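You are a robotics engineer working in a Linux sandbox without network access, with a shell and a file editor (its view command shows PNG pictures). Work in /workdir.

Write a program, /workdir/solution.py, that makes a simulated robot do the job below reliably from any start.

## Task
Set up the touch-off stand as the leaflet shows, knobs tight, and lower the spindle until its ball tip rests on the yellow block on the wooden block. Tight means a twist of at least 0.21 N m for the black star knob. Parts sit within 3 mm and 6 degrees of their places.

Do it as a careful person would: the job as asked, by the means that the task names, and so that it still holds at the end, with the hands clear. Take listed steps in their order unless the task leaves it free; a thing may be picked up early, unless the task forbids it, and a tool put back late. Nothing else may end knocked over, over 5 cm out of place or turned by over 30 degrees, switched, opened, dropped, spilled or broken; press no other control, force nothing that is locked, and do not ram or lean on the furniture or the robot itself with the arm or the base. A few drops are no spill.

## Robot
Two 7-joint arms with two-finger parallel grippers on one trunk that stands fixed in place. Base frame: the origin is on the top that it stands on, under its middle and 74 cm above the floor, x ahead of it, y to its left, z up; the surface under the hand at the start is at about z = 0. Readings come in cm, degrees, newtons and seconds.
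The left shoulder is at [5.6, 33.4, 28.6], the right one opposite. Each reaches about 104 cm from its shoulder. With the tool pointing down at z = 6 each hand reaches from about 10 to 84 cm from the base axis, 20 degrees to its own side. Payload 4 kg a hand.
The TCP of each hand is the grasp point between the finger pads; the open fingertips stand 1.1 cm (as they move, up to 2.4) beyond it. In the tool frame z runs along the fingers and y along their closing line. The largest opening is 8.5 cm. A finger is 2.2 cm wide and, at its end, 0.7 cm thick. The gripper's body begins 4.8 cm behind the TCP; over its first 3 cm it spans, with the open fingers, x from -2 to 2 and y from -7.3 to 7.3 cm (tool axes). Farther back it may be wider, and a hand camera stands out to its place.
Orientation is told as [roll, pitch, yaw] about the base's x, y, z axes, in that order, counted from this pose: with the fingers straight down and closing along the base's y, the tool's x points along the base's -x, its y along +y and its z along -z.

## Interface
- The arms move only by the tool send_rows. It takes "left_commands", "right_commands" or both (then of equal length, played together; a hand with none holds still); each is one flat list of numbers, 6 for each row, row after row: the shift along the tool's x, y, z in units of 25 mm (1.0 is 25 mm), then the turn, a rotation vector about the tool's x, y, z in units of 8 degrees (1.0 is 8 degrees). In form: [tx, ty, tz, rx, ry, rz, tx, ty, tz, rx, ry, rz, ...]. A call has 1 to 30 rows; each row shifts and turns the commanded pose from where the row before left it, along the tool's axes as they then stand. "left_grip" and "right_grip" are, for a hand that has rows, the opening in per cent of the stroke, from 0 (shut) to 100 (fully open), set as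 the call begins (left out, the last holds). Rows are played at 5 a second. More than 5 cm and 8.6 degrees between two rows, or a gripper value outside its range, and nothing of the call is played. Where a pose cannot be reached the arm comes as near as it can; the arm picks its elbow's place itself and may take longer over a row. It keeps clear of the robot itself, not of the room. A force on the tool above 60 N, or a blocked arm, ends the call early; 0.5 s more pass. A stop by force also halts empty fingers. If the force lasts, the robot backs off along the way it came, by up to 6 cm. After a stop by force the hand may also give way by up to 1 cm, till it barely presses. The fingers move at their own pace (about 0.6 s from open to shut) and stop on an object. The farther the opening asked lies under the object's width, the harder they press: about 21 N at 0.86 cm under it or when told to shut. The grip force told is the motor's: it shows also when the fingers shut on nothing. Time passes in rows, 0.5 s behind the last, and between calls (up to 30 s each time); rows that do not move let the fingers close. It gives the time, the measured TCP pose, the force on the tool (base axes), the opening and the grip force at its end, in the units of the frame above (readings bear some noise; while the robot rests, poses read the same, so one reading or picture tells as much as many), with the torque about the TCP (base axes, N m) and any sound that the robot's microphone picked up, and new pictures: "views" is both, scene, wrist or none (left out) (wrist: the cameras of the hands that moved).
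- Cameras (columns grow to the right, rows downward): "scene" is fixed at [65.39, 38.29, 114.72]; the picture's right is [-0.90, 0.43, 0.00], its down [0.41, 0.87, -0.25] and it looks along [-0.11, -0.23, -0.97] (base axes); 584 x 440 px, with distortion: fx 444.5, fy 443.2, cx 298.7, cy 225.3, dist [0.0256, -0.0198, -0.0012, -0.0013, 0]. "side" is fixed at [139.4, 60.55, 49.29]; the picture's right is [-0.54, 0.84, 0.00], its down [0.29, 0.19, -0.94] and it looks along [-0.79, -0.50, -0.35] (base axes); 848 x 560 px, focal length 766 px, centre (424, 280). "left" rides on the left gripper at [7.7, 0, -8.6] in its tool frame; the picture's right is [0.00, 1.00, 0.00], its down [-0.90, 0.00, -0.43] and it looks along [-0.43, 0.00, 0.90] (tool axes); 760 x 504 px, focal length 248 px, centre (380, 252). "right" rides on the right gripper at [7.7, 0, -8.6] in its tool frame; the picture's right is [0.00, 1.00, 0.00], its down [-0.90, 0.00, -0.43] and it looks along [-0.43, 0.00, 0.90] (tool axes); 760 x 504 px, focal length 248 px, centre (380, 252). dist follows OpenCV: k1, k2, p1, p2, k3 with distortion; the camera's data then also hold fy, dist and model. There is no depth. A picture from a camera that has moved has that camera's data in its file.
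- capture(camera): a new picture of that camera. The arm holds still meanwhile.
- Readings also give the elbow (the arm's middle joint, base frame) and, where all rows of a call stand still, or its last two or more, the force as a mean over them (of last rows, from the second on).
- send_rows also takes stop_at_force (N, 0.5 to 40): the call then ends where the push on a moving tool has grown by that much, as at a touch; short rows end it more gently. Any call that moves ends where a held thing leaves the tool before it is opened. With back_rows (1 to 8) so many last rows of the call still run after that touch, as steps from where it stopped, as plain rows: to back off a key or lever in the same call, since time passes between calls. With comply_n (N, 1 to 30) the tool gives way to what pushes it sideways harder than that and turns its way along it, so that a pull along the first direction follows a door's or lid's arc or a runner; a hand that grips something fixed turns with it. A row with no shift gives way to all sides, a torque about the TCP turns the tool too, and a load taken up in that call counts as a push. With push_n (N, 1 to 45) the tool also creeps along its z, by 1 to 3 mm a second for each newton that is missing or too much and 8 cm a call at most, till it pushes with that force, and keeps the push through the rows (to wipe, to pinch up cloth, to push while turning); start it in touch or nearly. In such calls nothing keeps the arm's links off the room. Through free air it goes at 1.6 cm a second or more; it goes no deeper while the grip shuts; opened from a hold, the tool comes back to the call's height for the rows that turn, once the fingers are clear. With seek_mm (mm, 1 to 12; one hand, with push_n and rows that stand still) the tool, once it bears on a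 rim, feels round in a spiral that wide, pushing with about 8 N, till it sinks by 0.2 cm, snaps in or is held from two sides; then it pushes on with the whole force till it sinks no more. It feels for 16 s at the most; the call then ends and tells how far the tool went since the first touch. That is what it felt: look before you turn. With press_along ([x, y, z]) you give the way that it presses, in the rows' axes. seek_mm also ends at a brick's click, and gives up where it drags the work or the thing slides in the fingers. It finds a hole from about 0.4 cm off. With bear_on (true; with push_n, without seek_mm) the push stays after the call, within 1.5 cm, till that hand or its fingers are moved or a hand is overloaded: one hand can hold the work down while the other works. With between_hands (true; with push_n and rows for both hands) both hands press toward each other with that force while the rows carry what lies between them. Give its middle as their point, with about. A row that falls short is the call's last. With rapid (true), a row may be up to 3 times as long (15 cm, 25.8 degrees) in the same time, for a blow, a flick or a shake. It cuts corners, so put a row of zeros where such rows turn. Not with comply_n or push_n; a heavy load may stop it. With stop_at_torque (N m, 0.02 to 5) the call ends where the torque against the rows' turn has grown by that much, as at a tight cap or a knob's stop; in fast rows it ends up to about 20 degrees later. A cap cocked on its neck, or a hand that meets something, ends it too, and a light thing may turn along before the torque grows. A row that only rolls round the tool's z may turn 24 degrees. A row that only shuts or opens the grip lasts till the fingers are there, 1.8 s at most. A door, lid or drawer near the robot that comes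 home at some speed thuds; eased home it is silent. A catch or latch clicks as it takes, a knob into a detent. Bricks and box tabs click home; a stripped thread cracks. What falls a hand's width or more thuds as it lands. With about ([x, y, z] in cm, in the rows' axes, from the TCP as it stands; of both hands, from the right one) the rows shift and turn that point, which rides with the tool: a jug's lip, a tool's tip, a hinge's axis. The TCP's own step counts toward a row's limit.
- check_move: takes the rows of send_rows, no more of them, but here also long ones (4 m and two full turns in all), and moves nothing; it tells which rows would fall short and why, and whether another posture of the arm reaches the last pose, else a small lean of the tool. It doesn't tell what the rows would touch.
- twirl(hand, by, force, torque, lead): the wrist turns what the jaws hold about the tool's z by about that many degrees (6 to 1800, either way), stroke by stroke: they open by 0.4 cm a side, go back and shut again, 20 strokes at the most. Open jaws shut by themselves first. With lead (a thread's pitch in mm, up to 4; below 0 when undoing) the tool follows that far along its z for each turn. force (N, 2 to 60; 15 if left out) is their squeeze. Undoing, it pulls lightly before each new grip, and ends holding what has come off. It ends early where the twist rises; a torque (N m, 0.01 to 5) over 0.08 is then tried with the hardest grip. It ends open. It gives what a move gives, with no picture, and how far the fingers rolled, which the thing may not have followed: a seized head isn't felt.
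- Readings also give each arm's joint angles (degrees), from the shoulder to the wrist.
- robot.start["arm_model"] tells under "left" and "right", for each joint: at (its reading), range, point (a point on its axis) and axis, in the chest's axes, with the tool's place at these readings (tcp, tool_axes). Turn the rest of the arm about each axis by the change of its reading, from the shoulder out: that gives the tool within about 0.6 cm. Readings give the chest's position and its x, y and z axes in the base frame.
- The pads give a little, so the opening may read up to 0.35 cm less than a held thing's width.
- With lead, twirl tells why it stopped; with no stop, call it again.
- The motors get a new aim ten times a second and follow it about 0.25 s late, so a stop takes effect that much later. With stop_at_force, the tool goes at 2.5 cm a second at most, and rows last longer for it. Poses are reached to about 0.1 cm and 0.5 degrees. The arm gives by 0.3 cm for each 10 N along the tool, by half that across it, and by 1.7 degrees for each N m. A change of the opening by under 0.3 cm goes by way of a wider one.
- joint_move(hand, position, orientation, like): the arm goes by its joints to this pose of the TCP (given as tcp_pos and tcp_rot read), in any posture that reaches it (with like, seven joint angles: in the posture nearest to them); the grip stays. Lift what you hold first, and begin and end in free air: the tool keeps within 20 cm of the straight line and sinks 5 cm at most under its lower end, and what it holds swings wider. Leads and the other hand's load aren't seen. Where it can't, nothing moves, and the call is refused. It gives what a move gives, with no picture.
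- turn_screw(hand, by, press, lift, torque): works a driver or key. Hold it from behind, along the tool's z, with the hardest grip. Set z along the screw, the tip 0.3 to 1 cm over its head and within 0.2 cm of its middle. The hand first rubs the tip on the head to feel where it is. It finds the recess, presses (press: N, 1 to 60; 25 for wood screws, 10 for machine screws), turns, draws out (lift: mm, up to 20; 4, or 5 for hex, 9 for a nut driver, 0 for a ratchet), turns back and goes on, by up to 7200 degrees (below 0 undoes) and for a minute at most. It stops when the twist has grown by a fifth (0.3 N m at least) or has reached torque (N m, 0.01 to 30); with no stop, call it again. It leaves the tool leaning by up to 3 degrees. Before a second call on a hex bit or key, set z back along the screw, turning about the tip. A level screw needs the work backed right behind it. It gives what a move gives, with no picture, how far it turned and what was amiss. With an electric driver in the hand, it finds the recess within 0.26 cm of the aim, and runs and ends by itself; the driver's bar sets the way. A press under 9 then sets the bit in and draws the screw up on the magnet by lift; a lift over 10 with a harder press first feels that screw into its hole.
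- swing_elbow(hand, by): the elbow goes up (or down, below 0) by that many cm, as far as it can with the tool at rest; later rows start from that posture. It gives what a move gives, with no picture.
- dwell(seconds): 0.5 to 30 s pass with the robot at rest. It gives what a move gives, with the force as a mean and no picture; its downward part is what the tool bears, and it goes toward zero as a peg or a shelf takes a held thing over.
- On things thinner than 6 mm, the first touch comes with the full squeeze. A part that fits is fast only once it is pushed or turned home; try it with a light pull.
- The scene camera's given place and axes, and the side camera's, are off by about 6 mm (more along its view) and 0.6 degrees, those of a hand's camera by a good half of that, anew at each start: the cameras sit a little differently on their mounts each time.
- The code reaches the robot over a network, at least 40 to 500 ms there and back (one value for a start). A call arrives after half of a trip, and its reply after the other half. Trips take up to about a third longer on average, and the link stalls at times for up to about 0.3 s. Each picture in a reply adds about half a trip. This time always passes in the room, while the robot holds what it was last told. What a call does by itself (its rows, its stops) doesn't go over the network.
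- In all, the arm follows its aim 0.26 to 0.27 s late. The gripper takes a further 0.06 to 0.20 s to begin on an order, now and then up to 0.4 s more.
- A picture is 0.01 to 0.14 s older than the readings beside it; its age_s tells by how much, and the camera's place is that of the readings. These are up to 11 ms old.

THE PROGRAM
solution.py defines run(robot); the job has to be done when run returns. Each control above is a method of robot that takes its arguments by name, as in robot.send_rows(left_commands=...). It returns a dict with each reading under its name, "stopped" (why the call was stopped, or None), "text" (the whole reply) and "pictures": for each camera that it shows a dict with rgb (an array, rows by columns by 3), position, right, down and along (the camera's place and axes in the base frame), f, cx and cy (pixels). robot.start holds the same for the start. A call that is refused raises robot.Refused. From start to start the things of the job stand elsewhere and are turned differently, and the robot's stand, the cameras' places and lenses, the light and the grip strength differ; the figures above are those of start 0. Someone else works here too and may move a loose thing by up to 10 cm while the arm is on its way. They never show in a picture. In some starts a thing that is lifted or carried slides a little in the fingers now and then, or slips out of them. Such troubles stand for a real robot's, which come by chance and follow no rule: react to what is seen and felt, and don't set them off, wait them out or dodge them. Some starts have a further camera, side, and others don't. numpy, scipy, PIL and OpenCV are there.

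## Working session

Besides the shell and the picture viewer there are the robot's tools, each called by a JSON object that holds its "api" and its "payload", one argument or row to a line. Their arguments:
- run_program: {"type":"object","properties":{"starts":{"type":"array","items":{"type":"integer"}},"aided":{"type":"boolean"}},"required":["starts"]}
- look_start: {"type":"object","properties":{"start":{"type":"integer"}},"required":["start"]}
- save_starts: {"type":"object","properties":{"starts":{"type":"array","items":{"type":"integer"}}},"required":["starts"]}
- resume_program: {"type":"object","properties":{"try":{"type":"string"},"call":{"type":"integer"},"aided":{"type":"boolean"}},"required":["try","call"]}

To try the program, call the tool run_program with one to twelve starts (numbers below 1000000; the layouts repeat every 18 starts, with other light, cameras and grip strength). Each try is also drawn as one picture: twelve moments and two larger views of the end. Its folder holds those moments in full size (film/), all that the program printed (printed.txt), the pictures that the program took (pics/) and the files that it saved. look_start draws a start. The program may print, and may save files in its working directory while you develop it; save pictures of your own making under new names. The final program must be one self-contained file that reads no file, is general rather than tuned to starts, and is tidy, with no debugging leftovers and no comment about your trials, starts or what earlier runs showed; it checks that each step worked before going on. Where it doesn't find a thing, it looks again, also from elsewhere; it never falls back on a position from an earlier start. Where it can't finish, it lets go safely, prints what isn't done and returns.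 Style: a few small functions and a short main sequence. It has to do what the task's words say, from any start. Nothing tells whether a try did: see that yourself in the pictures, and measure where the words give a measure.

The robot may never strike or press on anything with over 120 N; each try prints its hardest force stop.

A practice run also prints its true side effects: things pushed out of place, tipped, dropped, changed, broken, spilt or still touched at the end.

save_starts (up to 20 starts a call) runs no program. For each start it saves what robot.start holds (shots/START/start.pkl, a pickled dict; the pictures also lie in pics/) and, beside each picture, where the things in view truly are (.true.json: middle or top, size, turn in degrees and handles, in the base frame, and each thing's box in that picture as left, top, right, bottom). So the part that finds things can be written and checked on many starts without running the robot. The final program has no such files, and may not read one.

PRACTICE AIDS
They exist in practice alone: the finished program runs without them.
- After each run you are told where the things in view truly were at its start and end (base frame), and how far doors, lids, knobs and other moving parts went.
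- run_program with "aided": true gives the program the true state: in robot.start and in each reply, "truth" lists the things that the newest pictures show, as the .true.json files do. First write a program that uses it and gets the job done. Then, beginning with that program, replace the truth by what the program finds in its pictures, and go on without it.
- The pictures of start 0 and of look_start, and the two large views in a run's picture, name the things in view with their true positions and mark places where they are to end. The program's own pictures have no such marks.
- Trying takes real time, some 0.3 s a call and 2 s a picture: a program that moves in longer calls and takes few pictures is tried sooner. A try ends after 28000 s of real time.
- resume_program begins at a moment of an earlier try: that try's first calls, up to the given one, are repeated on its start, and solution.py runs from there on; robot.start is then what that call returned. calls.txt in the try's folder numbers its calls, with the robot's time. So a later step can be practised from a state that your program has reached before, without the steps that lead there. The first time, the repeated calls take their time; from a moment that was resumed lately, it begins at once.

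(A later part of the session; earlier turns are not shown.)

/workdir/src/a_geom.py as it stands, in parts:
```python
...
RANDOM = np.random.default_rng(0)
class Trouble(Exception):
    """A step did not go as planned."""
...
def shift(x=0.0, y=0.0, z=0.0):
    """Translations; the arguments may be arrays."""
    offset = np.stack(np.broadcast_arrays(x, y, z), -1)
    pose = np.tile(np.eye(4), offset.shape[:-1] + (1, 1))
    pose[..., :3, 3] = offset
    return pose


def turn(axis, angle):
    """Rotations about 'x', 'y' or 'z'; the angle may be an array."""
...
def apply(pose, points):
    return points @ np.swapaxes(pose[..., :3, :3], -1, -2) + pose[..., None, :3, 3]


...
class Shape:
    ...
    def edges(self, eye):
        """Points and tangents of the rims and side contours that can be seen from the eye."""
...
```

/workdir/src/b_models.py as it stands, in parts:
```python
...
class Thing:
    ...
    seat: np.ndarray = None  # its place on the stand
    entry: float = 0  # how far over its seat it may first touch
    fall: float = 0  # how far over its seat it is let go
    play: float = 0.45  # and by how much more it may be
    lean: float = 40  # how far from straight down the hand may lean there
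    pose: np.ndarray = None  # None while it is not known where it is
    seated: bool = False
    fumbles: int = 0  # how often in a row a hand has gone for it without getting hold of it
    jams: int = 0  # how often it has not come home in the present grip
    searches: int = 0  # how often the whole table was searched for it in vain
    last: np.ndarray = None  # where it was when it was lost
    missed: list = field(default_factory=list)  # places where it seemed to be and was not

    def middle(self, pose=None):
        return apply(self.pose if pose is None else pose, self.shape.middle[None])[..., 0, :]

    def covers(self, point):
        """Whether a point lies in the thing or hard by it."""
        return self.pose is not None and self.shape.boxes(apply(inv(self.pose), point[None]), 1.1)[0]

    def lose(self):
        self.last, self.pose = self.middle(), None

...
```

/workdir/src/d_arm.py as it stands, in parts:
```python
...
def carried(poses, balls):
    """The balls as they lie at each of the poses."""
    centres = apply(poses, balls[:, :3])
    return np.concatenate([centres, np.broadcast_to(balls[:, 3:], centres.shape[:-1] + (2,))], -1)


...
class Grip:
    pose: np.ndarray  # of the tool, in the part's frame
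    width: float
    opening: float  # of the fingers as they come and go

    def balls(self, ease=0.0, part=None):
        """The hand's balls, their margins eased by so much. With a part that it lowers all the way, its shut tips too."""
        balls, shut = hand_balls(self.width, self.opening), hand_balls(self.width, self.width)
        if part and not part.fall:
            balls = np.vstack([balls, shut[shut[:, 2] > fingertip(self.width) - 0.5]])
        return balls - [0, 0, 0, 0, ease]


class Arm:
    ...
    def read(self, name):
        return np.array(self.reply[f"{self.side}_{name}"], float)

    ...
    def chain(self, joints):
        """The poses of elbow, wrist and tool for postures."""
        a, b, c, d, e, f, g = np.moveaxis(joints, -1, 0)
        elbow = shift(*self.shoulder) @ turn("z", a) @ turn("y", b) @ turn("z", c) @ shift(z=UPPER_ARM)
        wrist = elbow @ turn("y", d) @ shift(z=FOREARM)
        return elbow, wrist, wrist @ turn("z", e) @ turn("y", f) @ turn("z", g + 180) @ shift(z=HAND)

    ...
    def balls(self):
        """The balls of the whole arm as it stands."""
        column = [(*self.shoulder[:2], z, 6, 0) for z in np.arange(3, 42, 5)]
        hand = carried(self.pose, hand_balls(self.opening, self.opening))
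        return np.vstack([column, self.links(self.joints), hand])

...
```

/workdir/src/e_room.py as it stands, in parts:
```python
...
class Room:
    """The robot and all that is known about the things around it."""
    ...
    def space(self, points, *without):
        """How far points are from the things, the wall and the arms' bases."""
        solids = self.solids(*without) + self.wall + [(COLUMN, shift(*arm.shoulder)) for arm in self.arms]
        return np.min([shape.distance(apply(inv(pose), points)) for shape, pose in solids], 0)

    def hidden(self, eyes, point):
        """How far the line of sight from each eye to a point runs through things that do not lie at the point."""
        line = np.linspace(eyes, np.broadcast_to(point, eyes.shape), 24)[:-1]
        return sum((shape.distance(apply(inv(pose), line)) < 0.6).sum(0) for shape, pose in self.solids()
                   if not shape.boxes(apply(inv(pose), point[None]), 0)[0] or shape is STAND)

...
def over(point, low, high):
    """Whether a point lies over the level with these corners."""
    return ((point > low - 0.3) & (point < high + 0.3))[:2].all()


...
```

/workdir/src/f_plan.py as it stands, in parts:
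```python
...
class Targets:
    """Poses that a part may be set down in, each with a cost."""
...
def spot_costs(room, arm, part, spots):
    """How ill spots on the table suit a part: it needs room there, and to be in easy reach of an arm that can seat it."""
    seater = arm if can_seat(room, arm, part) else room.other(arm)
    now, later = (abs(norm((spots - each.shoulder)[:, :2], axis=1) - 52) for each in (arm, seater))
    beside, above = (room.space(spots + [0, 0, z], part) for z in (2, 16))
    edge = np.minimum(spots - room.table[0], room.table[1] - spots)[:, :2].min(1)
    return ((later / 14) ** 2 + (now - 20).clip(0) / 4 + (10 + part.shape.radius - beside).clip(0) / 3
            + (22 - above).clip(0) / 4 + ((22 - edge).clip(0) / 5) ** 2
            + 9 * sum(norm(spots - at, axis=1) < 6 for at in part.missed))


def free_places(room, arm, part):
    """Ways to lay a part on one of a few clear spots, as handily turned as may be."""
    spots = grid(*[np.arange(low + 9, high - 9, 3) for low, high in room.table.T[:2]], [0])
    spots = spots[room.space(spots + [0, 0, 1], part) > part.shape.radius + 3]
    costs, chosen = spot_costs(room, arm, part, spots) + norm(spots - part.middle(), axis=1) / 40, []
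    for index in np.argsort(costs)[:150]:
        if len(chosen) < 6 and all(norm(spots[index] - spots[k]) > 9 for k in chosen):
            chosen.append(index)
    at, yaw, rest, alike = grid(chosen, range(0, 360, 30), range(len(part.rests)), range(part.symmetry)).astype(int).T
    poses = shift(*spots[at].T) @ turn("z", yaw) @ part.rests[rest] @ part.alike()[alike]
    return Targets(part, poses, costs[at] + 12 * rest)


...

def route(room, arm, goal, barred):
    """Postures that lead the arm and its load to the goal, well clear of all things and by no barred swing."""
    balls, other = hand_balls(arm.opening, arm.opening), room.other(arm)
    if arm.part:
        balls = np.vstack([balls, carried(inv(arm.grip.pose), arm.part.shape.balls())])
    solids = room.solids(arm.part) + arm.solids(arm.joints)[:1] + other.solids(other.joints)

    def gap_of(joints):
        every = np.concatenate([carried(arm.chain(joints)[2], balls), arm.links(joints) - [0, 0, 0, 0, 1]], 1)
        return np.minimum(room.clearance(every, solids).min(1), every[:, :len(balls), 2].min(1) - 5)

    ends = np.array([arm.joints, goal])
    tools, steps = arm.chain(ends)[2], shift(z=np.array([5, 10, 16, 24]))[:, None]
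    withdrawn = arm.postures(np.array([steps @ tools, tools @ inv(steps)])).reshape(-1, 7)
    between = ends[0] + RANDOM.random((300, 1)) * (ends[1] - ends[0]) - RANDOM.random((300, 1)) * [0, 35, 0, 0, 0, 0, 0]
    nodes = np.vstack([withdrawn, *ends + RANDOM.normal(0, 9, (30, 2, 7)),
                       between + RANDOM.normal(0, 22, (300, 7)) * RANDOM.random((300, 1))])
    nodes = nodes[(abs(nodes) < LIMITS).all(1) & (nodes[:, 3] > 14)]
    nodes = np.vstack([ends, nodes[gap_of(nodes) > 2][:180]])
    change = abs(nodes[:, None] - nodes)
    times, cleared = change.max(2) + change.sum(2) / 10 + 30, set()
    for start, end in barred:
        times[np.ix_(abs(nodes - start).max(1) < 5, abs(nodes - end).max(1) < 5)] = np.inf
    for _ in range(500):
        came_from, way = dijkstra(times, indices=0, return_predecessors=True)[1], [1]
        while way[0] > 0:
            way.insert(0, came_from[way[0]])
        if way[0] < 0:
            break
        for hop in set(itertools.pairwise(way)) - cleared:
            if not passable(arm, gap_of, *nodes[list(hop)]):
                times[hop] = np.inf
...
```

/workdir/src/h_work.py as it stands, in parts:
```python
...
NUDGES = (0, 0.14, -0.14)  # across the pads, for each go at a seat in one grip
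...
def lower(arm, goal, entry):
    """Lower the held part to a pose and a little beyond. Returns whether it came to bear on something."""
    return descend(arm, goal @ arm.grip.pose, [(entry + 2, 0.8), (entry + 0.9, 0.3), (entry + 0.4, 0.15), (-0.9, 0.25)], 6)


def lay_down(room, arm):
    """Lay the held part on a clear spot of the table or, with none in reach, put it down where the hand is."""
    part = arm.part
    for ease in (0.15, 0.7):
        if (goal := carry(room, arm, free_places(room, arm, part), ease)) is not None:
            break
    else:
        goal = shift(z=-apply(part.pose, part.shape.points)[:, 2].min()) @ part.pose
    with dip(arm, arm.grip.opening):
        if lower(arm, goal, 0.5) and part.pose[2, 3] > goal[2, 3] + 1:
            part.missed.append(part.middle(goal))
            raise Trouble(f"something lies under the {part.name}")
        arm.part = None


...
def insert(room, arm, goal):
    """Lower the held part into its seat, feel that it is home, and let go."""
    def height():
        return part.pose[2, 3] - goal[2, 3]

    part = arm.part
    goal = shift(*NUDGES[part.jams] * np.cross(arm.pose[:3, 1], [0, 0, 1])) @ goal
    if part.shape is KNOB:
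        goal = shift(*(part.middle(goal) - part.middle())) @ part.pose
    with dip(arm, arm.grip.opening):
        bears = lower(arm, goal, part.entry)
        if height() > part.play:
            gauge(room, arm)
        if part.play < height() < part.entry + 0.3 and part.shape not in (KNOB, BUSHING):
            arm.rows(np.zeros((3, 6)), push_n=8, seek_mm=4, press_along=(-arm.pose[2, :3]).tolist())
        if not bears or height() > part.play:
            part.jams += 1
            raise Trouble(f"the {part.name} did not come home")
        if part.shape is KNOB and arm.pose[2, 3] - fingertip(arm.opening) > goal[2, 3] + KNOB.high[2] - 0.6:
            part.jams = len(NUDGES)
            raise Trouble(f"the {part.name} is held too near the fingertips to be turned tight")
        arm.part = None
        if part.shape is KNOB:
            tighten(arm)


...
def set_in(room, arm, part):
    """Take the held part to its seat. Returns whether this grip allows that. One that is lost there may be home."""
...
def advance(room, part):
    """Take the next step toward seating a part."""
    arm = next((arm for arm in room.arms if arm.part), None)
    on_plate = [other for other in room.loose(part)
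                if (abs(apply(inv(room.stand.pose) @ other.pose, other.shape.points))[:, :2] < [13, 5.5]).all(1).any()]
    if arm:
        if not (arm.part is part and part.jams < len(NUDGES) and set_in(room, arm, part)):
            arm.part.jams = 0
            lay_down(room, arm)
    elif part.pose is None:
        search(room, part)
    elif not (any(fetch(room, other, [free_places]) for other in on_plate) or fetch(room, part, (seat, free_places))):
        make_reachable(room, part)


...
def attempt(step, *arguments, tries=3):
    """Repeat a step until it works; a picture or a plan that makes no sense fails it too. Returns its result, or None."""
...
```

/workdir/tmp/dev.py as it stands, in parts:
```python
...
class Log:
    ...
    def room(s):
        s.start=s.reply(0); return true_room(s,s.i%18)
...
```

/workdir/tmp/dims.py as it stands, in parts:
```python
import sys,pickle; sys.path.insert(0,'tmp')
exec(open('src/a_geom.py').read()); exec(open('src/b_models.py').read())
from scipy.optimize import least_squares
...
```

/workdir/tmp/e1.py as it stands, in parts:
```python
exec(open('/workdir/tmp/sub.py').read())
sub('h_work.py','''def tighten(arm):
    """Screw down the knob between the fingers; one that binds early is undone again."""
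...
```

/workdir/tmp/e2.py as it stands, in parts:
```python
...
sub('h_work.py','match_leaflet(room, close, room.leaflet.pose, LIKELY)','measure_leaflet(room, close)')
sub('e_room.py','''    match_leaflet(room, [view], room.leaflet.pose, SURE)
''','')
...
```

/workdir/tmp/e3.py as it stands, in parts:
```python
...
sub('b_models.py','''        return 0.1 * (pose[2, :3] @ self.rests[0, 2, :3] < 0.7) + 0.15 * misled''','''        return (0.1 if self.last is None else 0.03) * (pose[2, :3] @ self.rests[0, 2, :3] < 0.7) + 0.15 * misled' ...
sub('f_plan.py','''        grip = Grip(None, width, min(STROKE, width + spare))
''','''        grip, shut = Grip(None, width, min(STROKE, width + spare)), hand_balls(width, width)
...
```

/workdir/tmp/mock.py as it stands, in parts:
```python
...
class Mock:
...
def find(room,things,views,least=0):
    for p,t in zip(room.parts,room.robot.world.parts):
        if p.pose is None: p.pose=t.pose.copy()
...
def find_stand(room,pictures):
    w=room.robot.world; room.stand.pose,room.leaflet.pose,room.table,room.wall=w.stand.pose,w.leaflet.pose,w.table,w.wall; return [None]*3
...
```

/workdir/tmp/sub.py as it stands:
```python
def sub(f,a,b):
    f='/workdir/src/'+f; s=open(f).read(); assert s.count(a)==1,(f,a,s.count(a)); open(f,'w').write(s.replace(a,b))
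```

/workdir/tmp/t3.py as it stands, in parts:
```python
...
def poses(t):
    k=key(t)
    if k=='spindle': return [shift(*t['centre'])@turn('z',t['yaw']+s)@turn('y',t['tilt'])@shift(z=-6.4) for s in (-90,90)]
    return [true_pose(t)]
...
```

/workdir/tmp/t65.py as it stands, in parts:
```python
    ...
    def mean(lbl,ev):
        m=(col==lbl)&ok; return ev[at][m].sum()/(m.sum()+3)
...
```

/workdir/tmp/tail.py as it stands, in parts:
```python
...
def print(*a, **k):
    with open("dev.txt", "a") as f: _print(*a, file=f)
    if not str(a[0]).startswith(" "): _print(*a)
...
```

```bash
cd /workdir && cat tmp/sub.py && python3 - <<'P'
import sys; sys.path.insert(0,'tmp')
from sub import sub
sub('e_room.py','''    def hidden(self, eyes, point):''','''    def edge(self, points):
        """How far points lie within the table's edges."""
        return np.minimum(points - self.table[0], self.table[1] - points)[..., :2].min(-1)

    def hidden(self, eyes, point):''')
sub('f_plan.py','''    edge = np.minimum(spots - room.table[0], room.table[1] - spots)[:, :2].min(1)
''','')
sub('f_plan.py','((22 - edge).clip(0) / 5) ** 2','((22 - room.edge(spots)).clip(0) / 5) ** 2')
sub('f_plan.py','''def route(room, arm, goal, barred):''','''def peril(room, arm, starts, ends):
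    """For swings between postures: how likely the held part, if it fell on the way, would bounce off the table."""
    part = arm.part.middle(arm.chain(np.linspace(starts, ends, 7)[1::2])[2] @ inv(arm.grip.pose))
    return np.exp(-1.2 * room.edge(part).clip(-9) / part[..., 2].clip(5)).mean(0) / 2


def route(room, arm, goal, barred):''')
sub('f_plan.py','''    times, cleared = change.max(2) + change.sum(2) / 10 + 30, set()
''','''    times, cleared = change.max(2) + change.sum(2) / 10 + 30, set()
    if arm.part:
        times *= 1 + 30 * peril(room, arm, nodes[:, None], nodes)
''')
P
export OMP_NUM_THREADS=1 OPENBLAS_NUM_THREADS=1; (python3 tmp/t91.py 0 1 2 3 4 5 6 7 8 > tmp/o1.txt 2>&1 & python3 tmp/t91.py 9 10 11 12 13 14 15 16 17 > tmp/o2.txt 2>&1; wait); cat tmp/o1.txt tmp/o2.txt
```

```text
def sub(f,a,b):
    f='/workdir/src/'+f; s=open(f).read(); assert s.count(a)==1,(f,a,s.count(a)); open(f,'w').write(s.replace(a,b))
 0 clock  719 hops 35 cpu  12 ok True | knob n2 T 6.9 risk 0.062 emin  22 zmax 23 | bushing n2 T 3.7 risk 0.021 emin  32 zmax 21 | spindle n3 T 9.3 risk 0.022 emin  33 zmax 25 
 1 clock  735 hops 34 cpu  19 ok True | knob n2 T 6.3 risk 0.044 emin  20 zmax 23 | bushing n1 T 3.3 risk 0.030 emin  32 zmax 21 | spindle n3 T 8.8 risk 0.071 emin  16 zmax 25 
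 2 clock  690 hops 36 cpu  10 ok True | knob n4 T10.5 risk 0.030 emin  20 zmax 23 | bushing n2 T 3.9 risk 0.074 emin  21 zmax 21 | spindle n3 T10.2 risk 0.027 emin  33 zmax 25 
 3 clock  720 hops 37 cpu  13 ok True | knob n6 T19.3 risk 0.024 emin  24 zmax 23 | bushing n2 T 3.3 risk 0.071 emin  18 zmax 21 | spindle n3 T11.5 risk 0.074 emin  19 zmax 32 
 4 clock  762 hops 44 cpu  10 ok True | knob n7 T21.2 risk 0.026 emin  17 zmax 23 | bushing n2 T 6.5 risk 0.017 emin  26 zmax 21 | spindle n3 T11.9 risk 0.074 emin  11 zmax 31 
 5 clock  742 hops 37 cpu  18 ok True | knob n6 T21.1 risk 0.020 emin  26 zmax 23 | bushing n2 T 4.4 risk 0.026 emin  33 zmax 21 | spindle n2 T 6.7 risk 0.104 emin  20 zmax 25 
 6 clock  687 hops 33 cpu  12 ok True | knob n2 T 3.8 risk 0.066 emin  20 zmax 23 | bushing n2 T 5.0 risk 0.045 emin  33 zmax 21 | spindle n3 T 8.0 risk 0.035 emin  33 zmax 30 
 7 clock  724 hops 36 cpu  18 ok True | knob n2 T 7.2 risk 0.065 emin  23 zmax 23 | bushing n2 T 4.0 risk 0.027 emin  31 zmax 21 | spindle n5 T13.1 risk 0.031 emin  22 zmax 25 
 8 clock  809 hops 47 cpu  39 ok True | knob n8 T29.3 risk 0.014 emin  33 zmax 23 | bushing n2 T 5.9 risk 0.020 emin  28 zmax 21 | spindle n4 T12.1 risk 0.037 emin  30 zmax 29 
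wood 18 T 42 risk-int 1.6 mean 0.039 zmean 14.3
yell 16 T 44 risk-int 1.6 mean 0.036 zmean 13.4
bridge 17 T 55 risk-int 1.4 mean 0.026 zmean 13.5
knob 39 T 126 risk-int 3.6 mean 0.029 zmean 13.6
bushing 17 T 40 risk-int 1.4 mean 0.034 zmean 14.9
spindle 29 T 92 risk-int 4.7 mean 0.051 zmean 16.7
 9 clock  686 hops 35 cpu  11 ok True | knob n3 T 7.4 risk 0.035 emin  32 zmax 23 | bushing n2 T 4.4 risk 0.082 emin  17 zmax 21 | spindle n3 T 7.4 risk 0.031 emin  32 zmax 25 
10 clock  705 hops 33 cpu  13 ok True | knob n2 T 7.1 risk 0.035 emin  22 zmax 23 | bushing n3 T 5.8 risk 0.020 emin  27 zmax 21 | spindle n2 T 6.0 risk 0.104 emin  20 zmax 29 
11 clock  703 hops 31 cpu  10 ok True | knob n2 T 6.8 risk 0.033 emin  32 zmax 23 | bushing n2 T 7.1 risk 0.030 emin  25 zmax 21 | spindle n2 T 7.2 risk 0.091 emin  21 zmax 25 
12 clock  728 hops 39 cpu  13 ok True | knob n2 T 6.1 risk 0.032 emin  33 zmax 23 | bushing n1 T 3.3 risk 0.028 emin  30 zmax 21 | spindle n4 T11.5 risk 0.057 emin  21 zmax 25 
13 clock  689 hops 35 cpu  12 ok True | knob n3 T 7.4 risk 0.052 emin  22 zmax 23 | bushing n2 T 4.6 risk 0.075 emin  19 zmax 21 | spindle n2 T10.2 risk 0.102 emin  15 zmax 25 
14 clock  711 hops 34 cpu  13 ok True | knob n4 T11.4 risk 0.040 emin  20 zmax 23 | bushing n1 T 4.4 risk 0.027 emin  32 zmax 21 | spindle n3 T 7.4 risk 0.023 emin  32 zmax 25 
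15 clock  690 hops 35 cpu  11 ok True | knob n4 T10.7 risk 0.033 emin  19 zmax 23 | bushing n2 T 3.2 risk 0.032 emin  32 zmax 21 | spindle n2 T 8.3 risk 0.038 emin  27 zmax 25 
16 clock  764 hops 41 cpu  17 ok True | knob n4 T14.9 risk 0.024 emin  24 zmax 23 | bushing n2 T 4.0 risk 0.077 emin  21 zmax 21 | spindle n4 T11.5 risk 0.030 emin  25 zmax 25 
17 clock  682 hops 35 cpu  10 ok True | knob n2 T 4.6 risk 0.075 emin  20 zmax 23 | bushing n3 T 6.1 risk 0.017 emin  33 zmax 21 | spindle n3 T 8.4 risk 0.072 emin  12 zmax 26 
wood 18 T 48 risk-int 2.0 mean 0.042 zmean 15.2
yell 21 T 67 risk-int 1.7 mean 0.026 zmean 13.5
bridge 17 T 53 risk-int 1.6 mean 0.031 zmean 14.8
knob 26 T 76 risk-int 2.8 mean 0.037 zmean 15.0
bushing 18 T 43 risk-int 1.7 mean 0.041 zmean 14.9
spindle 25 T 78 risk-int 4.6 mean 0.059 zmean 16.8
```

```bash
cd /workdir && cat tmp/t62.py
```

```text
import sys
args=sys.argv[1:]; __name__='x'
exec(open('/workdir/tmp/mock.py').read())
def case(i,k,pose):
    m=Mock(i); w=m.world
    for p in w.parts[:k]: p.pose=w.stand.pose@p.seat
    w.parts[k].pose=pose
    room=Room(m); find_stand(room,{}); find(room,0,0)
    for a in room.arms: a.calibrated=True
    for p in room.parts[:k]: p.seated=True
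    t0=time.process_time(); ok=install(room,room.parts[k]); print(' =>',ok,f'clock {m.clock:.0f} cpu {time.process_time()-t0:.0f}',flush=True)
if args and args[0]=='145':
    for yaw in (30,210,70,250):
        print(yaw); case(1,6,shift(13.1,31.6)@turn('z',yaw)@resting(SPINDLE,ON_END)[0])
if args and args[0]=='lodge':
    rng=np.random.default_rng(int(args[1]))
    _install=install
    def install(room,part):
        for _ in range(9):
            if len(part.missed)>1: break
            attempt(advance,room,part,tries=1)
            if part.seated: break
        return part.seated
    for n in range(int(args[2])):
        i=int(rng.choice([1,3,5,9,11,17])); k=int(rng.choice([6,6,6,5,4])); w=Mock(i).world
        for p in w.parts[:k]: p.pose=w.stand.pose@p.seat
        part=w.parts[k]; what=rng.integers(4)
        c=[w.arms[0].shoulder,w.arms[1].shoulder,np.zeros(3),(w.stand.pose@shift(21.55,-3.55))[:3,3]][what]*[1,1,0]
        for _ in range(5000):
            a=rng.uniform(-90,90) if what<3 else rng.uniform(0,360)
            rest=part.rests[0] if k==6 else part.rests[rng.integers(len(part.rests))]
            pose=shift(*c)@turn('z',a)@shift(rng.uniform(4,11))@turn('z',90*rng.choice(BOTH)+rng.normal()*15)@rest
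            gap=w.space(apply(pose,part.shape.points),part).min()
            if -0.1<gap<0.4 and over(part.middle(pose),*w.table): break
        print('layout',i,part.name,['left base','right base','pole','holder'][what],part.middle(pose).round(1),f'tilt {tilt(pose[2,2]):.0f}',flush=True)
        case(i,k,pose)
```

```bash
cd /workdir && cat > tmp/t92.py <<'P'
# tumbled parts at random spots: how many lay-downs until seated
import sys,io,contextlib
args=sys.argv[1:]; __name__='x'
exec(open('/workdir/tmp/mock.py').read())
rng=np.random.default_rng(int(args[0])); tot=[]
for n in range(int(args[1])):
    i=int(rng.integers(18)); k=int(rng.choice([int(c) for c in args[2]])); m=Mock(i); w=m.world
    for p in w.parts[:k]: p.pose=w.stand.pose@p.seat
    part=w.parts[k]; r=int(rng.integers(1,len(part.rests))) if k!=6 else int(rng.random()<.2)
    for _ in range(5000):
        pose=shift(*w.stand.middle()[:2]+rng.normal(0,16,2))@turn('z',rng.uniform(0,360))@part.rests[r]
        if w.space(apply(pose,part.shape.points),part).min()>.5 and over(part.middle(pose),w.table[0]+5,w.table[1]-5) and apply(inv(w.stand.pose),part.middle(pose)[None])[0,1]<14: break
    part.pose=pose; RANDOM=np.random.default_rng(n)
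    room=Room(m); find_stand(room,{}); find(room,0,0)
    for a in room.arms: a.calibrated=True
    for p in room.parts[:k]: p.seated=True
    t0=time.process_time()
    with contextlib.redirect_stdout(io.StringIO()) as out:
        for _ in range(20):
            attempt(advance,room,room.parts[k],tries=1)
            if room.parts[k].seated: break
    o=out.getvalue(); tot.append((room.parts[k].seated,o.count('lay_down')))
    print(n,'layout',i,part.name,'rest',r,part.middle(pose).round(),'=>',*tot[-1],'shove',o.count('shove'),f'clock {m.clock:.0f} cpu {time.process_time()-t0:.0f}',flush=True)
print('ok',sum(t[0] for t in tot),'of',len(tot),'laydowns',sum(t[1] for t in tot))
P
export OMP_NUM_THREADS=1 OPENBLAS_NUM_THREADS=1; (timeout 500 python3 tmp/t92.py 1 24 0 > tmp/o1.txt 2>&1 & timeout 500 python3 tmp/t92.py 2 24 1 > tmp/o2.txt 2>&1; wait); cat tmp/o1.txt tmp/o2.txt
```

```text
0 layout 8 wooden block rest 2 [ 64. -25.   3.] => True 2 shove 0 clock 127 cpu 6
1 layout 17 wooden block rest 1 [35. -3.  6.] => True 1 shove 0 clock 90 cpu 3
2 layout 16 wooden block rest 1 [ 63. -36.   6.] => True 2 shove 0 clock 131 cpu 9
3 layout 5 wooden block rest 1 [ 61. -20.   6.] => True 1 shove 0 clock 92 cpu 4
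4 layout 13 wooden block rest 1 [  9. -10.   6.] => True 1 shove 0 clock 93 cpu 4
5 layout 3 wooden block rest 1 [41. -7.  6.] => True 1 shove 0 clock 95 cpu 4
6 layout 0 wooden block rest 2 [82. 13.  3.] => False 10 shove 0 clock 307 cpu 19
7 layout 15 wooden block rest 2 [10. 51.  3.] => True 2 shove 0 clock 132 cpu 5
8 layout 3 wooden block rest 2 [ 92. -27.   3.] => False 1 shove 9 clock 293 cpu 47
9 layout 6 wooden block rest 3 [ 60. -30.   2.] => False 10 shove 0 clock 314 cpu 25
10 layout 6 wooden block rest 2 [ 68. -28.   3.] => True 2 shove 0 clock 131 cpu 7
11 layout 4 wooden block rest 3 [ 72. -21.   2.] => True 2 shove 0 clock 135 cpu 8
12 layout 0 wooden block rest 1 [38. 20.  6.] => True 1 shove 0 clock 85 cpu 4
13 layout 0 wooden block rest 2 [38. 23.  3.] => True 2 shove 0 clock 133 cpu 5
14 layout 9 wooden block rest 2 [35. 19.  3.] => True 2 shove 0 clock 133 cpu 6
15 layout 8 wooden block rest 3 [ 68. -24.   2.] => True 2 shove 0 clock 129 cpu 7
16 layout 14 wooden block rest 1 [ 15. -27.   6.] => False 0 shove 10 clock 57 cpu 57
17 layout 17 wooden block rest 3 [63. 10.  2.] => False 10 shove 0 clock 312 cpu 17
18 layout 14 wooden block rest 3 [ 13. -11.   2.] => True 2 shove 0 clock 134 cpu 7
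19 layout 12 wooden block rest 3 [65. 28.  2.] => True 2 shove 0 clock 129 cpu 8
20 layout 13 wooden block rest 3 [ 4. 20.  2.] => True 2 shove 0 clock 129 cpu 9
21 layout 7 wooden block rest 1 [32. 19.  6.] => True 2 shove 0 clock 125 cpu 11
22 layout 7 wooden block rest 3 [69. 21.  2.] => True 3 shove 0 clock 164 cpu 15
23 layout 17 wooden block rest 2 [31. 31.  3.] => False 10 shove 0 clock 311 cpu 17
ok 18 of 24 laydowns 73
0 layout 15 yellow block rest 1 [13. 12.  2.] => True 2 shove 0 clock 125 cpu 4
1 layout 16 yellow block rest 3 [ 93. -36.   1.] => True 3 shove 0 clock 181 cpu 9
2 layout 8 yellow block rest 1 [57.  4.  2.] => True 0 shove 0 clock 50 cpu 1
3 layout 3 yellow block rest 2 [ 43. -19.   3.] => True 0 shove 0 clock 56 cpu 1
4 layout 13 yellow block rest 2 [13. 20.  3.] => True 1 shove 0 clock 87 cpu 3
5 layout 14 yellow block rest 2 [12. 18.  3.] => True 0 shove 0 clock 47 cpu 0
6 layout 13 yellow block rest 2 [12.  6.  3.] => True 2 shove 0 clock 133 cpu 12
7 layout 15 yellow block rest 1 [14. -6.  2.] => True 1 shove 0 clock 93 cpu 5
8 layout 4 yellow block rest 2 [ 75. -25.   3.] => False 10 shove 0 clock 304 cpu 18
9 layout 16 yellow block rest 3 [87.  3.  1.] => False 10 shove 0 clock 321 cpu 16
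10 layout 1 yellow block rest 2 [63. -1.  3.] => False 10 shove 0 clock 299 cpu 131
11 layout 8 yellow block rest 2 [ 66. -35.   3.] => True 2 shove 0 clock 125 cpu 4
12 layout 2 yellow block rest 3 [78.  5.  1.] => False 10 shove 0 clock 313 cpu 14
13 layout 6 yellow block rest 3 [ 38. -22.   1.] => True 1 shove 0 clock 96 cpu 3
14 layout 1 yellow block rest 3 [65. 20.  1.] => False 10 shove 0 clock 315 cpu 132
15 layout 1 yellow block rest 3 [67. 18.  1.] => False 10 shove 0 clock 315 cpu 130
```

```bash
cd /workdir && python3 - <<'P'
import sys; sys.path.insert(0,'tmp')
from sub import sub
sub('b_models.py','''    jams: int = 0  # how often it has not come home in the present grip
''','')
sub('b_models.py','''  # places where it seemed to be and was not
''','''  # places where it seemed to be and was not
    laid: list = field(default_factory=list)  # poses that it has been laid down in
''')
sub('d_arm.py','''    opening: float  # of the fingers as they come and go
''','''    opening: float  # of the fingers as they come and go
    jams: int = 0  # how often the part has not come home in this grip
    bumped: bool = False  # whether it has met something too early while being laid down
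''')
sub('f_plan.py','9 * sum(norm(spots - at, axis=1) < 6 for at in part.missed)','9 * sum(norm((spots - at)[:, :2], axis=1) < 6 for at in part.missed)')
sub('f_plan.py','''    """Ways to lay a part on one of a few clear spots, as handily turned as may be."""''','''    """Ways to lay a part on one of a few clear spots, as handily turned as may be and not as it has lain before."""''')
sub('f_plan.py','''    return Targets(part, poses, costs[at] + 12 * rest)''','''    again = sum(np.exp(-norm((poses - old)[:, :3, 3], axis=1) / 15) * (poses[:, :3, 2] @ old[:3, 2]).clip(0) for old in part.laid)
    return Targets(part, poses, costs[at] + 12 * rest + 8 * again)''')
sub('h_work.py','''    """Lay the held part on a clear spot of the table or, with none in reach, put it down where the hand is."""''',
'''    """Lay the held part on a clear spot of the table or, with none in reach, put it down where the hand is.

    One that touches too early a second time has slid in the fingers; it is let go where it bears, and looked for."""''')
sub('h_work.py','''        if lower(arm, goal, 0.5) and part.pose[2, 3] > goal[2, 3] + 1:
            part.missed.append(part.middle(goal))
            raise Trouble(f"something lies under the {part.name}")
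        arm.part = None
''','''        early = lower(arm, goal, 0.5) and part.pose[2, 3] > goal[2, 3] + 1
        if early and not arm.grip.bumped:
            arm.grip.bumped = True
            part.missed.append(part.middle(goal))
            raise Trouble(f"the {part.name} touched too early")
        arm.part = None
        part.laid.append(goal)
        if early:
            part.lose()
''')
sub('h_work.py','NUDGES[part.jams]','NUDGES[arm.grip.jams]')
sub('h_work.py','''            part.jams += 1''','''            arm.grip.jams += 1''')
sub('h_work.py','''            part.jams = len(NUDGES)''','''            arm.grip.jams = len(NUDGES)''')
sub('h_work.py','''part.jams < len(NUDGES) and set_in(room, arm, part)):
            arm.part.jams = 0
''','''arm.grip.jams < len(NUDGES) and set_in(room, arm, part)):
''')
sub('f_plan.py','''carried(inv(arm.grip.pose), arm.part.shape.balls())])''','''carried(inv(arm.grip.pose), arm.part.shape.balls()) + [0, 0, 0, 0, 1]])''')
P
grep -n "jams" src/*.py tmp/tail.py tmp/chaos.py
export OMP_NUM_THREADS=1 OPENBLAS_NUM_THREADS=1; (timeout 560 python3 tmp/t92.py 1 24 0 > tmp/o1.txt 2>&1 & timeout 560 python3 tmp/t92.py 2 24 1 > tmp/o2.txt 2>&1; wait); cat tmp/o1.txt tmp/o2.txt
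```

```text
src/d_arm.py:53:    jams: int = 0  # how often the part has not come home in this grip
src/h_work.py:130:    goal = shift(*NUDGES[arm.grip.jams] * np.cross(arm.pose[:3, 1], [0, 0, 1])) @ goal
src/h_work.py:140:            arm.grip.jams += 1
src/h_work.py:143:            arm.grip.jams = len(NUDGES)
src/h_work.py:282:        if not (arm.part is part and arm.grip.jams < len(NUDGES) and set_in(room, arm, part)):
0 layout 8 wooden block rest 2 [ 64. -25.   3.] => True 2 shove 0 clock 127 cpu 8
1 layout 17 wooden block rest 1 [35. -3.  6.] => True 1 shove 0 clock 91 cpu 4
2 layout 16 wooden block rest 1 [ 63. -36.   6.] => True 2 shove 0 clock 133 cpu 10
3 layout 5 wooden block rest 1 [ 61. -20.   6.] => True 1 shove 0 clock 93 cpu 4
4 layout 13 wooden block rest 1 [  9. -10.   6.] => True 1 shove 0 clock 94 cpu 7
5 layout 3 wooden block rest 1 [41. -7.  6.] => True 1 shove 0 clock 95 cpu 4
6 layout 0 wooden block rest 2 [82. 13.  3.] => True 4 shove 0 clock 209 cpu 9
7 layout 15 wooden block rest 2 [10. 51.  3.] => True 2 shove 0 clock 133 cpu 6
8 layout 3 wooden block rest 2 [ 92. -27.   3.] => False 1 shove 9 clock 293 cpu 47
9 layout 6 wooden block rest 3 [ 60. -30.   2.] => True 3 shove 0 clock 176 cpu 8
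10 layout 6 wooden block rest 2 [ 68. -28.   3.] => True 2 shove 0 clock 130 cpu 7
11 layout 4 wooden block rest 3 [ 72. -21.   2.] => True 2 shove 0 clock 135 cpu 8
12 layout 0 wooden block rest 1 [38. 20.  6.] => True 1 shove 0 clock 87 cpu 6
13 layout 0 wooden block rest 2 [38. 23.  3.] => True 2 shove 0 clock 133 cpu 5
14 layout 9 wooden block rest 2 [35. 19.  3.] => True 2 shove 0 clock 132 cpu 7
15 layout 8 wooden block rest 3 [ 68. -24.   2.] => True 2 shove 0 clock 130 cpu 11
16 layout 14 wooden block rest 1 [ 15. -27.   6.] => False 0 shove 10 clock 57 cpu 56
17 layout 17 wooden block rest 3 [63. 10.  2.] => True 3 shove 0 clock 171 cpu 7
18 layout 14 wooden block rest 3 [ 13. -11.   2.] => True 2 shove 0 clock 134 cpu 8
19 layout 12 wooden block rest 3 [65. 28.  2.] => True 2 shove 0 clock 130 cpu 7
20 layout 13 wooden block rest 3 [ 4. 20.  2.] => True 2 shove 0 clock 131 cpu 9
21 layout 7 wooden block rest 1 [32. 19.  6.] => True 2 shove 0 clock 125 cpu 12
22 layout 7 wooden block rest 3 [69. 21.  2.] => True 3 shove 0 clock 165 cpu 15
23 layout 17 wooden block rest 2 [31. 31.  3.] => True 4 shove 0 clock 218 cpu 10
ok 22 of 24 laydowns 47
0 layout 15 yellow block rest 1 [13. 12.  2.] => True 2 shove 0 clock 125 cpu 4
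1 layout 16 yellow block rest 3 [ 93. -36.   1.] => True 3 shove 0 clock 182 cpu 10
2 layout 8 yellow block rest 1 [57.  4.  2.] => True 0 shove 0 clock 50 cpu 1
3 layout 3 yellow block rest 2 [ 43. -19.   3.] => True 0 shove 0 clock 56 cpu 1
4 layout 13 yellow block rest 2 [13. 20.  3.] => True 1 shove 0 clock 87 cpu 3
5 layout 14 yellow block rest 2 [12. 18.  3.] => True 0 shove 0 clock 47 cpu 1
6 layout 13 yellow block rest 2 [12.  6.  3.] => True 2 shove 0 clock 133 cpu 13
7 layout 15 yellow block rest 1 [14. -6.  2.] => True 1 shove 0 clock 93 cpu 5
8 layout 4 yellow block rest 2 [ 75. -25.   3.] => False 3 shove 2 clock 166 cpu 62
9 layout 16 yellow block rest 3 [87.  3.  1.] => True 4 shove 0 clock 202 cpu 10
10 layout 1 yellow block rest 2 [63. -1.  3.] => True 3 shove 0 clock 159 cpu 54
11 layout 8 yellow block rest 2 [ 66. -35.   3.] => True 2 shove 0 clock 125 cpu 5
12 layout 2 yellow block rest 3 [78.  5.  1.] => True 4 shove 0 clock 207 cpu 21
13 layout 6 yellow block rest 3 [ 38. -22.   1.] => True 1 shove 0 clock 96 cpu 2
14 layout 1 yellow block rest 3 [65. 20.  1.] => True 3 shove 0 clock 178 cpu 50
15 layout 1 yellow block rest 3 [67. 18.  1.] => True 3 shove 0 clock 179 cpu 51
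16 layout 7 yellow block rest 3 [30. 28.  1.] => True 4 shove 0 clock 213 cpu 13
17 layout 15 yellow block rest 3 [11.  7.  1.] => True 3 shove 0 clock 144 cpu 13
18 layout 12 yellow block rest 3 [47. -2.  1.] => True 3 shove 0 clock 179 cpu 5
19 layout 3 yellow block rest 2 [ 63. -27.   3.] => True 1 shove 0 clock 87 cpu 3
20 layout 9 yellow block rest 2 [12. 26.  3.] => True 1 shove 0 clock 107 cpu 2
21 layout 4 yellow block rest 3 [ 28. -15.   1.] => True 2 shove 0 clock 125 cpu 4
22 layout 15 yellow block rest 1 [ 16. -24.   2.] => True 1 shove 0 clock 87 cpu 2
23 layout 2 yellow block rest 1 [13. 11.  2.] => True 1 shove 0 clock 87 cpu 2
ok 23 of 24 laydowns 48
```

```bash
cd /workdir && python3 - <<'P'
s=open('tmp/t92.py').read()
s=s.replace("    part.pose=pose; RANDOM","    if len(args)>3 and str(n) not in args[3].split(','): continue\n    part.pose=pose; RANDOM")
s=s.replace("            if room.parts[k].seated: break","            if len(args)>3: print('         now',part.middle().round(1),'z',part.pose[:3,2].round(1),'x',part.pose[:3,0].round(1))\n            if room.parts[k].seated: break")
s=s.replace("    o=out.getvalue();","    o=out.getvalue(); len(args)>3 and print(o);")
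open('tmp/t92.py','w').write(s)
P
export OMP_NUM_THREADS=1 OPENBLAS_NUM_THREADS=1; (timeout 560 python3 tmp/t92.py 1 24 0 8,16 -p > tmp/o1.txt 2>&1 & timeout 560 python3 tmp/t92.py 2 24 1 8 -p > tmp/o2.txt 2>&1; wait); cat tmp/o1.txt tmp/o2.txt
```

```text
    make_reachable
    shove
     -> [ 95.12 -37.     2.7 ]
         now [ 95.1 -37.    2.7] z [1.  0.2 0. ] x [-0.2  1.   0. ]
    search
         now [ 95.1 -37.    2.7] z [1.  0.2 0. ] x [-0.2  1.   0. ]
    make_reachable
    shove
     -> [ 93.12 -29.56   2.7 ]
         now [ 93.1 -29.6   2.7] z [1.  0.2 0. ] x [-0.2  1.   0. ]
    search
         now [ 93.1 -29.6   2.7] z [1.  0.2 0. ] x [-0.2  1.   0. ]
    make_reachable
    shove
     -> [ 91.13 -22.12   2.7 ]
         now [ 91.1 -22.1   2.7] z [1.  0.2 0. ] x [-0.2  1.   0. ]
    search
         now [ 91.1 -22.1   2.7] z [1.  0.2 0. ] x [-0.2  1.   0. ]
    make_reachable
    shove
     -> [ 85.43 -12.25   2.7 ]
         now [ 85.4 -12.3   2.7] z [1.  0.2 0. ] x [-0.2  1.   0. ]
    search
         now [ 85.4 -12.3   2.7] z [1.  0.2 0. ] x [-0.2  1.   0. ]
    make_reachable
    shove
     -> [83.58 -9.05  2.7 ]
         now [83.6 -9.   2.7] z [1.  0.2 0. ] x [-0.2  1.   0. ]
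    search
         now [83.6 -9.   2.7] z [1.  0.2 0. ] x [-0.2  1.   0. ]
    make_reachable
    shove
     -> [ 85.07 -10.53   2.7 ]
         now [ 85.1 -10.5   2.7] z [1.  0.2 0. ] x [-0.2  1.   0. ]
    search
         now [ 85.1 -10.5   2.7] z [1.  0.2 0. ] x [-0.2  1.   0. ]
    make_reachable
    shove
     -> [87.65 -0.87  2.7 ]
         now [87.7 -0.9  2.7] z [1.  0.2 0. ] x [-0.2  1.   0. ]
    search
         now [87.7 -0.9  2.7] z [1.  0.2 0. ] x [-0.2  1.   0. ]
    make_reachable
    shove
     -> [90.3   3.72  2.7 ]
         now [90.3  3.7  2.7] z [1.  0.2 0. ] x [-0.2  1.   0. ]
    search
         now [90.3  3.7  2.7] z [1.  0.2 0. ] x [-0.2  1.   0. ]
    make_reachable
    shove
     -> [92.01 10.09  2.7 ]
         now [92.  10.1  2.7] z [1.  0.2 0. ] x [-0.2  1.   0. ]
    search
         now [92.  10.1  2.7] z [1.  0.2 0. ] x [-0.2  1.   0. ]
    make_reachable
    pick second knob right tilt 52 t=246
         now [92.  10.1  2.7] z [1.  0.2 0. ] x [-0.2  1.   0. ]
    lay_down
         now [92.  10.1  2.7] z [1.  0.2 0. ] x [-0.2  1.   0. ]

8 layout 3 wooden block rest 2 [ 92. -27.   3.] => False 1 shove 9 clock 293 cpu 50
    make_reachable
    shove
the fingertips met something on their way down
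         now [ 14.7 -27.1   6. ] z [-0.6 -0.8  0. ] x [ 0.  0. -1.]
    make_reachable
moved
         now [ 17.  -23.8   6. ] z [ 0.5 -0.6 -0.6] x [-0.8  0.  -0.6]
    make_reachable
    shove
the wooden block cannot be got at as it lies
         now [ 17.  -23.8   6. ] z [ 0.5 -0.6 -0.6] x [-0.8  0.  -0.6]
    search
         now [ 17.  -23.8   6. ] z [ 0.5 -0.6 -0.6] x [-0.8  0.  -0.6]
    make_reachable
    shove
the wooden block cannot be got at as it lies
         now [ 17.  -23.8   6. ] z [ 0.5 -0.6 -0.6] x [-0.8  0.  -0.6]
    search
         now [ 17.  -23.8   6. ] z [ 0.5 -0.6 -0.6] x [-0.8  0.  -0.6]
    make_reachable
    shove
the wooden block cannot be got at as it lies
         now [ 17.  -23.8   6. ] z [ 0.5 -0.6 -0.6] x [-0.8  0.  -0.6]
    search
         now [ 17.  -23.8   6. ] z [ 0.5 -0.6 -0.6] x [-0.8  0.  -0.6]
    make_reachable
    shove
the wooden block cannot be got at as it lies
         now [ 17.  -23.8   6. ] z [ 0.5 -0.6 -0.6] x [-0.8  0.  -0.6]
    search
         now [ 17.  -23.8   6. ] z [ 0.5 -0.6 -0.6] x [-0.8  0.  -0.6]
    make_reachable
    shove
the wooden block cannot be got at as it lies
         now [ 17.  -23.8   6. ] z [ 0.5 -0.6 -0.6] x [-0.8  0.  -0.6]
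    search
         now [ 17.  -23.8   6. ] z [ 0.5 -0.6 -0.6] x [-0.8  0.  -0.6]
    make_reachable
    shove
the wooden block cannot be got at as it lies
         now [ 17.  -23.8   6. ] z [ 0.5 -0.6 -0.6] x [-0.8  0.  -0.6]
    search
         now [ 17.  -23.8   6. ] z [ 0.5 -0.6 -0.6] x [-0.8  0.  -0.6]
    make_reachable
    shove
the wooden block cannot be got at as it lies
         now [ 17.  -23.8   6. ] z [ 0.5 -0.6 -0.6] x [-0.8  0.  -0.6]
    search
         now [ 17.  -23.8   6. ] z [ 0.5 -0.6 -0.6] x [-0.8  0.  -0.6]
    make_reachable
    shove
the wooden block cannot be got at as it lies
         now [ 17.  -23.8   6. ] z [ 0.5 -0.6 -0.6] x [-0.8  0.  -0.6]
    search
         now [ 17.  -23.8   6. ] z [ 0.5 -0.6 -0.6] x [-0.8  0.  -0.6]
    make_reachable
    shove
the wooden block cannot be got at as it lies
         now [ 17.  -23.8   6. ] z [ 0.5 -0.6 -0.6] x [-0.8  0.  -0.6]
    search
         now [ 17.  -23.8   6. ] z [ 0.5 -0.6 -0.6] x [-0.8  0.  -0.6]

16 layout 14 wooden block rest 1 [ 15. -27.   6.] => False 0 shove 10 clock 57 cpu 52
ok 0 of 2 laydowns 1
    pick yellow block right tilt 0 t=0
         now [ 75.5 -24.8  11. ] z [ 0.8 -0.6  0. ] x [ 0. -0. -1.]
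    lay_down
         now [18.  14.5  3. ] z [ 1. -0.  0.] x [ 0. -0. -1.]
    pick yellow block right tilt 0 t=43
         now [18.  14.5 11. ] z [ 1. -0.  0.] x [ 0. -0. -1.]
    lay_down
         now [18.  14.5  3. ] z [-0.  1.  0.] x [-0. -0. -1.]
    pick yellow block right tilt 0 t=77
         now [18.  14.5 11. ] z [-0.  1.  0.] x [-0. -0. -1.]
    lay_down
         now [18.  14.5  3. ] z [-1.  0.  0.] x [ 0.  0. -1.]
    pick yellow block right tilt 68 t=110
the right arm finds no way
         now [18.  14.5  3. ] z [-1.  0.  0.] x [ 0.  0. -1.]
    pick yellow block right tilt 68 t=110
the right arm finds no way
         now [18.  14.5  3. ] z [-1.  0.  0.] x [ 0.  0. -1.]
    pick yellow block right tilt 68 t=110
the right arm finds no way
         now [18.  14.5  3. ] z [-1.  0.  0.] x [ 0.  0. -1.]
    pick yellow block right tilt 68 t=110
the right arm finds no way
         now [18.  14.5  3. ] z [-1.  0.  0.] x [ 0.  0. -1.]
    make_reachable
    shove
     -> [17.07 11.02  3.  ]
         now [17.1 11.   3. ] z [-1.  0.  0.] x [ 0.  0. -1.]
    search
         now [17.1 11.   3. ] z [-1.  0.  0.] x [ 0.  0. -1.]
    pick yellow block left tilt 68 t=135
the left arm finds no way
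         now [17.1 11.   3. ] z [-1.  0.  0.] x [ 0.  0. -1.]
    pick yellow block left tilt 68 t=141
the left arm finds no way
         now [17.1 11.   3. ] z [-1.  0.  0.] x [ 0.  0. -1.]
    pick yellow block left tilt 68 t=141
the left arm finds no way
         now [17.1 11.   3. ] z [-1.  0.  0.] x [ 0.  0. -1.]
    pick yellow block left tilt 68 t=141
the left arm finds no way
         now [17.1 11.   3. ] z [-1.  0.  0.] x [ 0.  0. -1.]
    make_reachable
    shove
     -> [18.05 14.69  3.  ]
         now [18.1 14.7  3. ] z [-1.  0.  0.] x [ 0.  0. -1.]
    search
         now [18.1 14.7  3. ] z [-1.  0.  0.] x [ 0.  0. -1.]
    pick yellow block right tilt 67 t=166
the right arm finds no way
         now [18.1 14.7  3. ] z [-1.  0.  0.] x [ 0.  0. -1.]
    pick yellow block right tilt 67 t=166
the right arm finds no way
         now [18.1 14.7  3. ] z [-1.  0.  0.] x [ 0.  0. -1.]

8 layout 4 yellow block rest 2 [ 75. -25.   3.] => False 3 shove 2 clock 166 cpu 57
ok 0 of 1 laydowns 3
```

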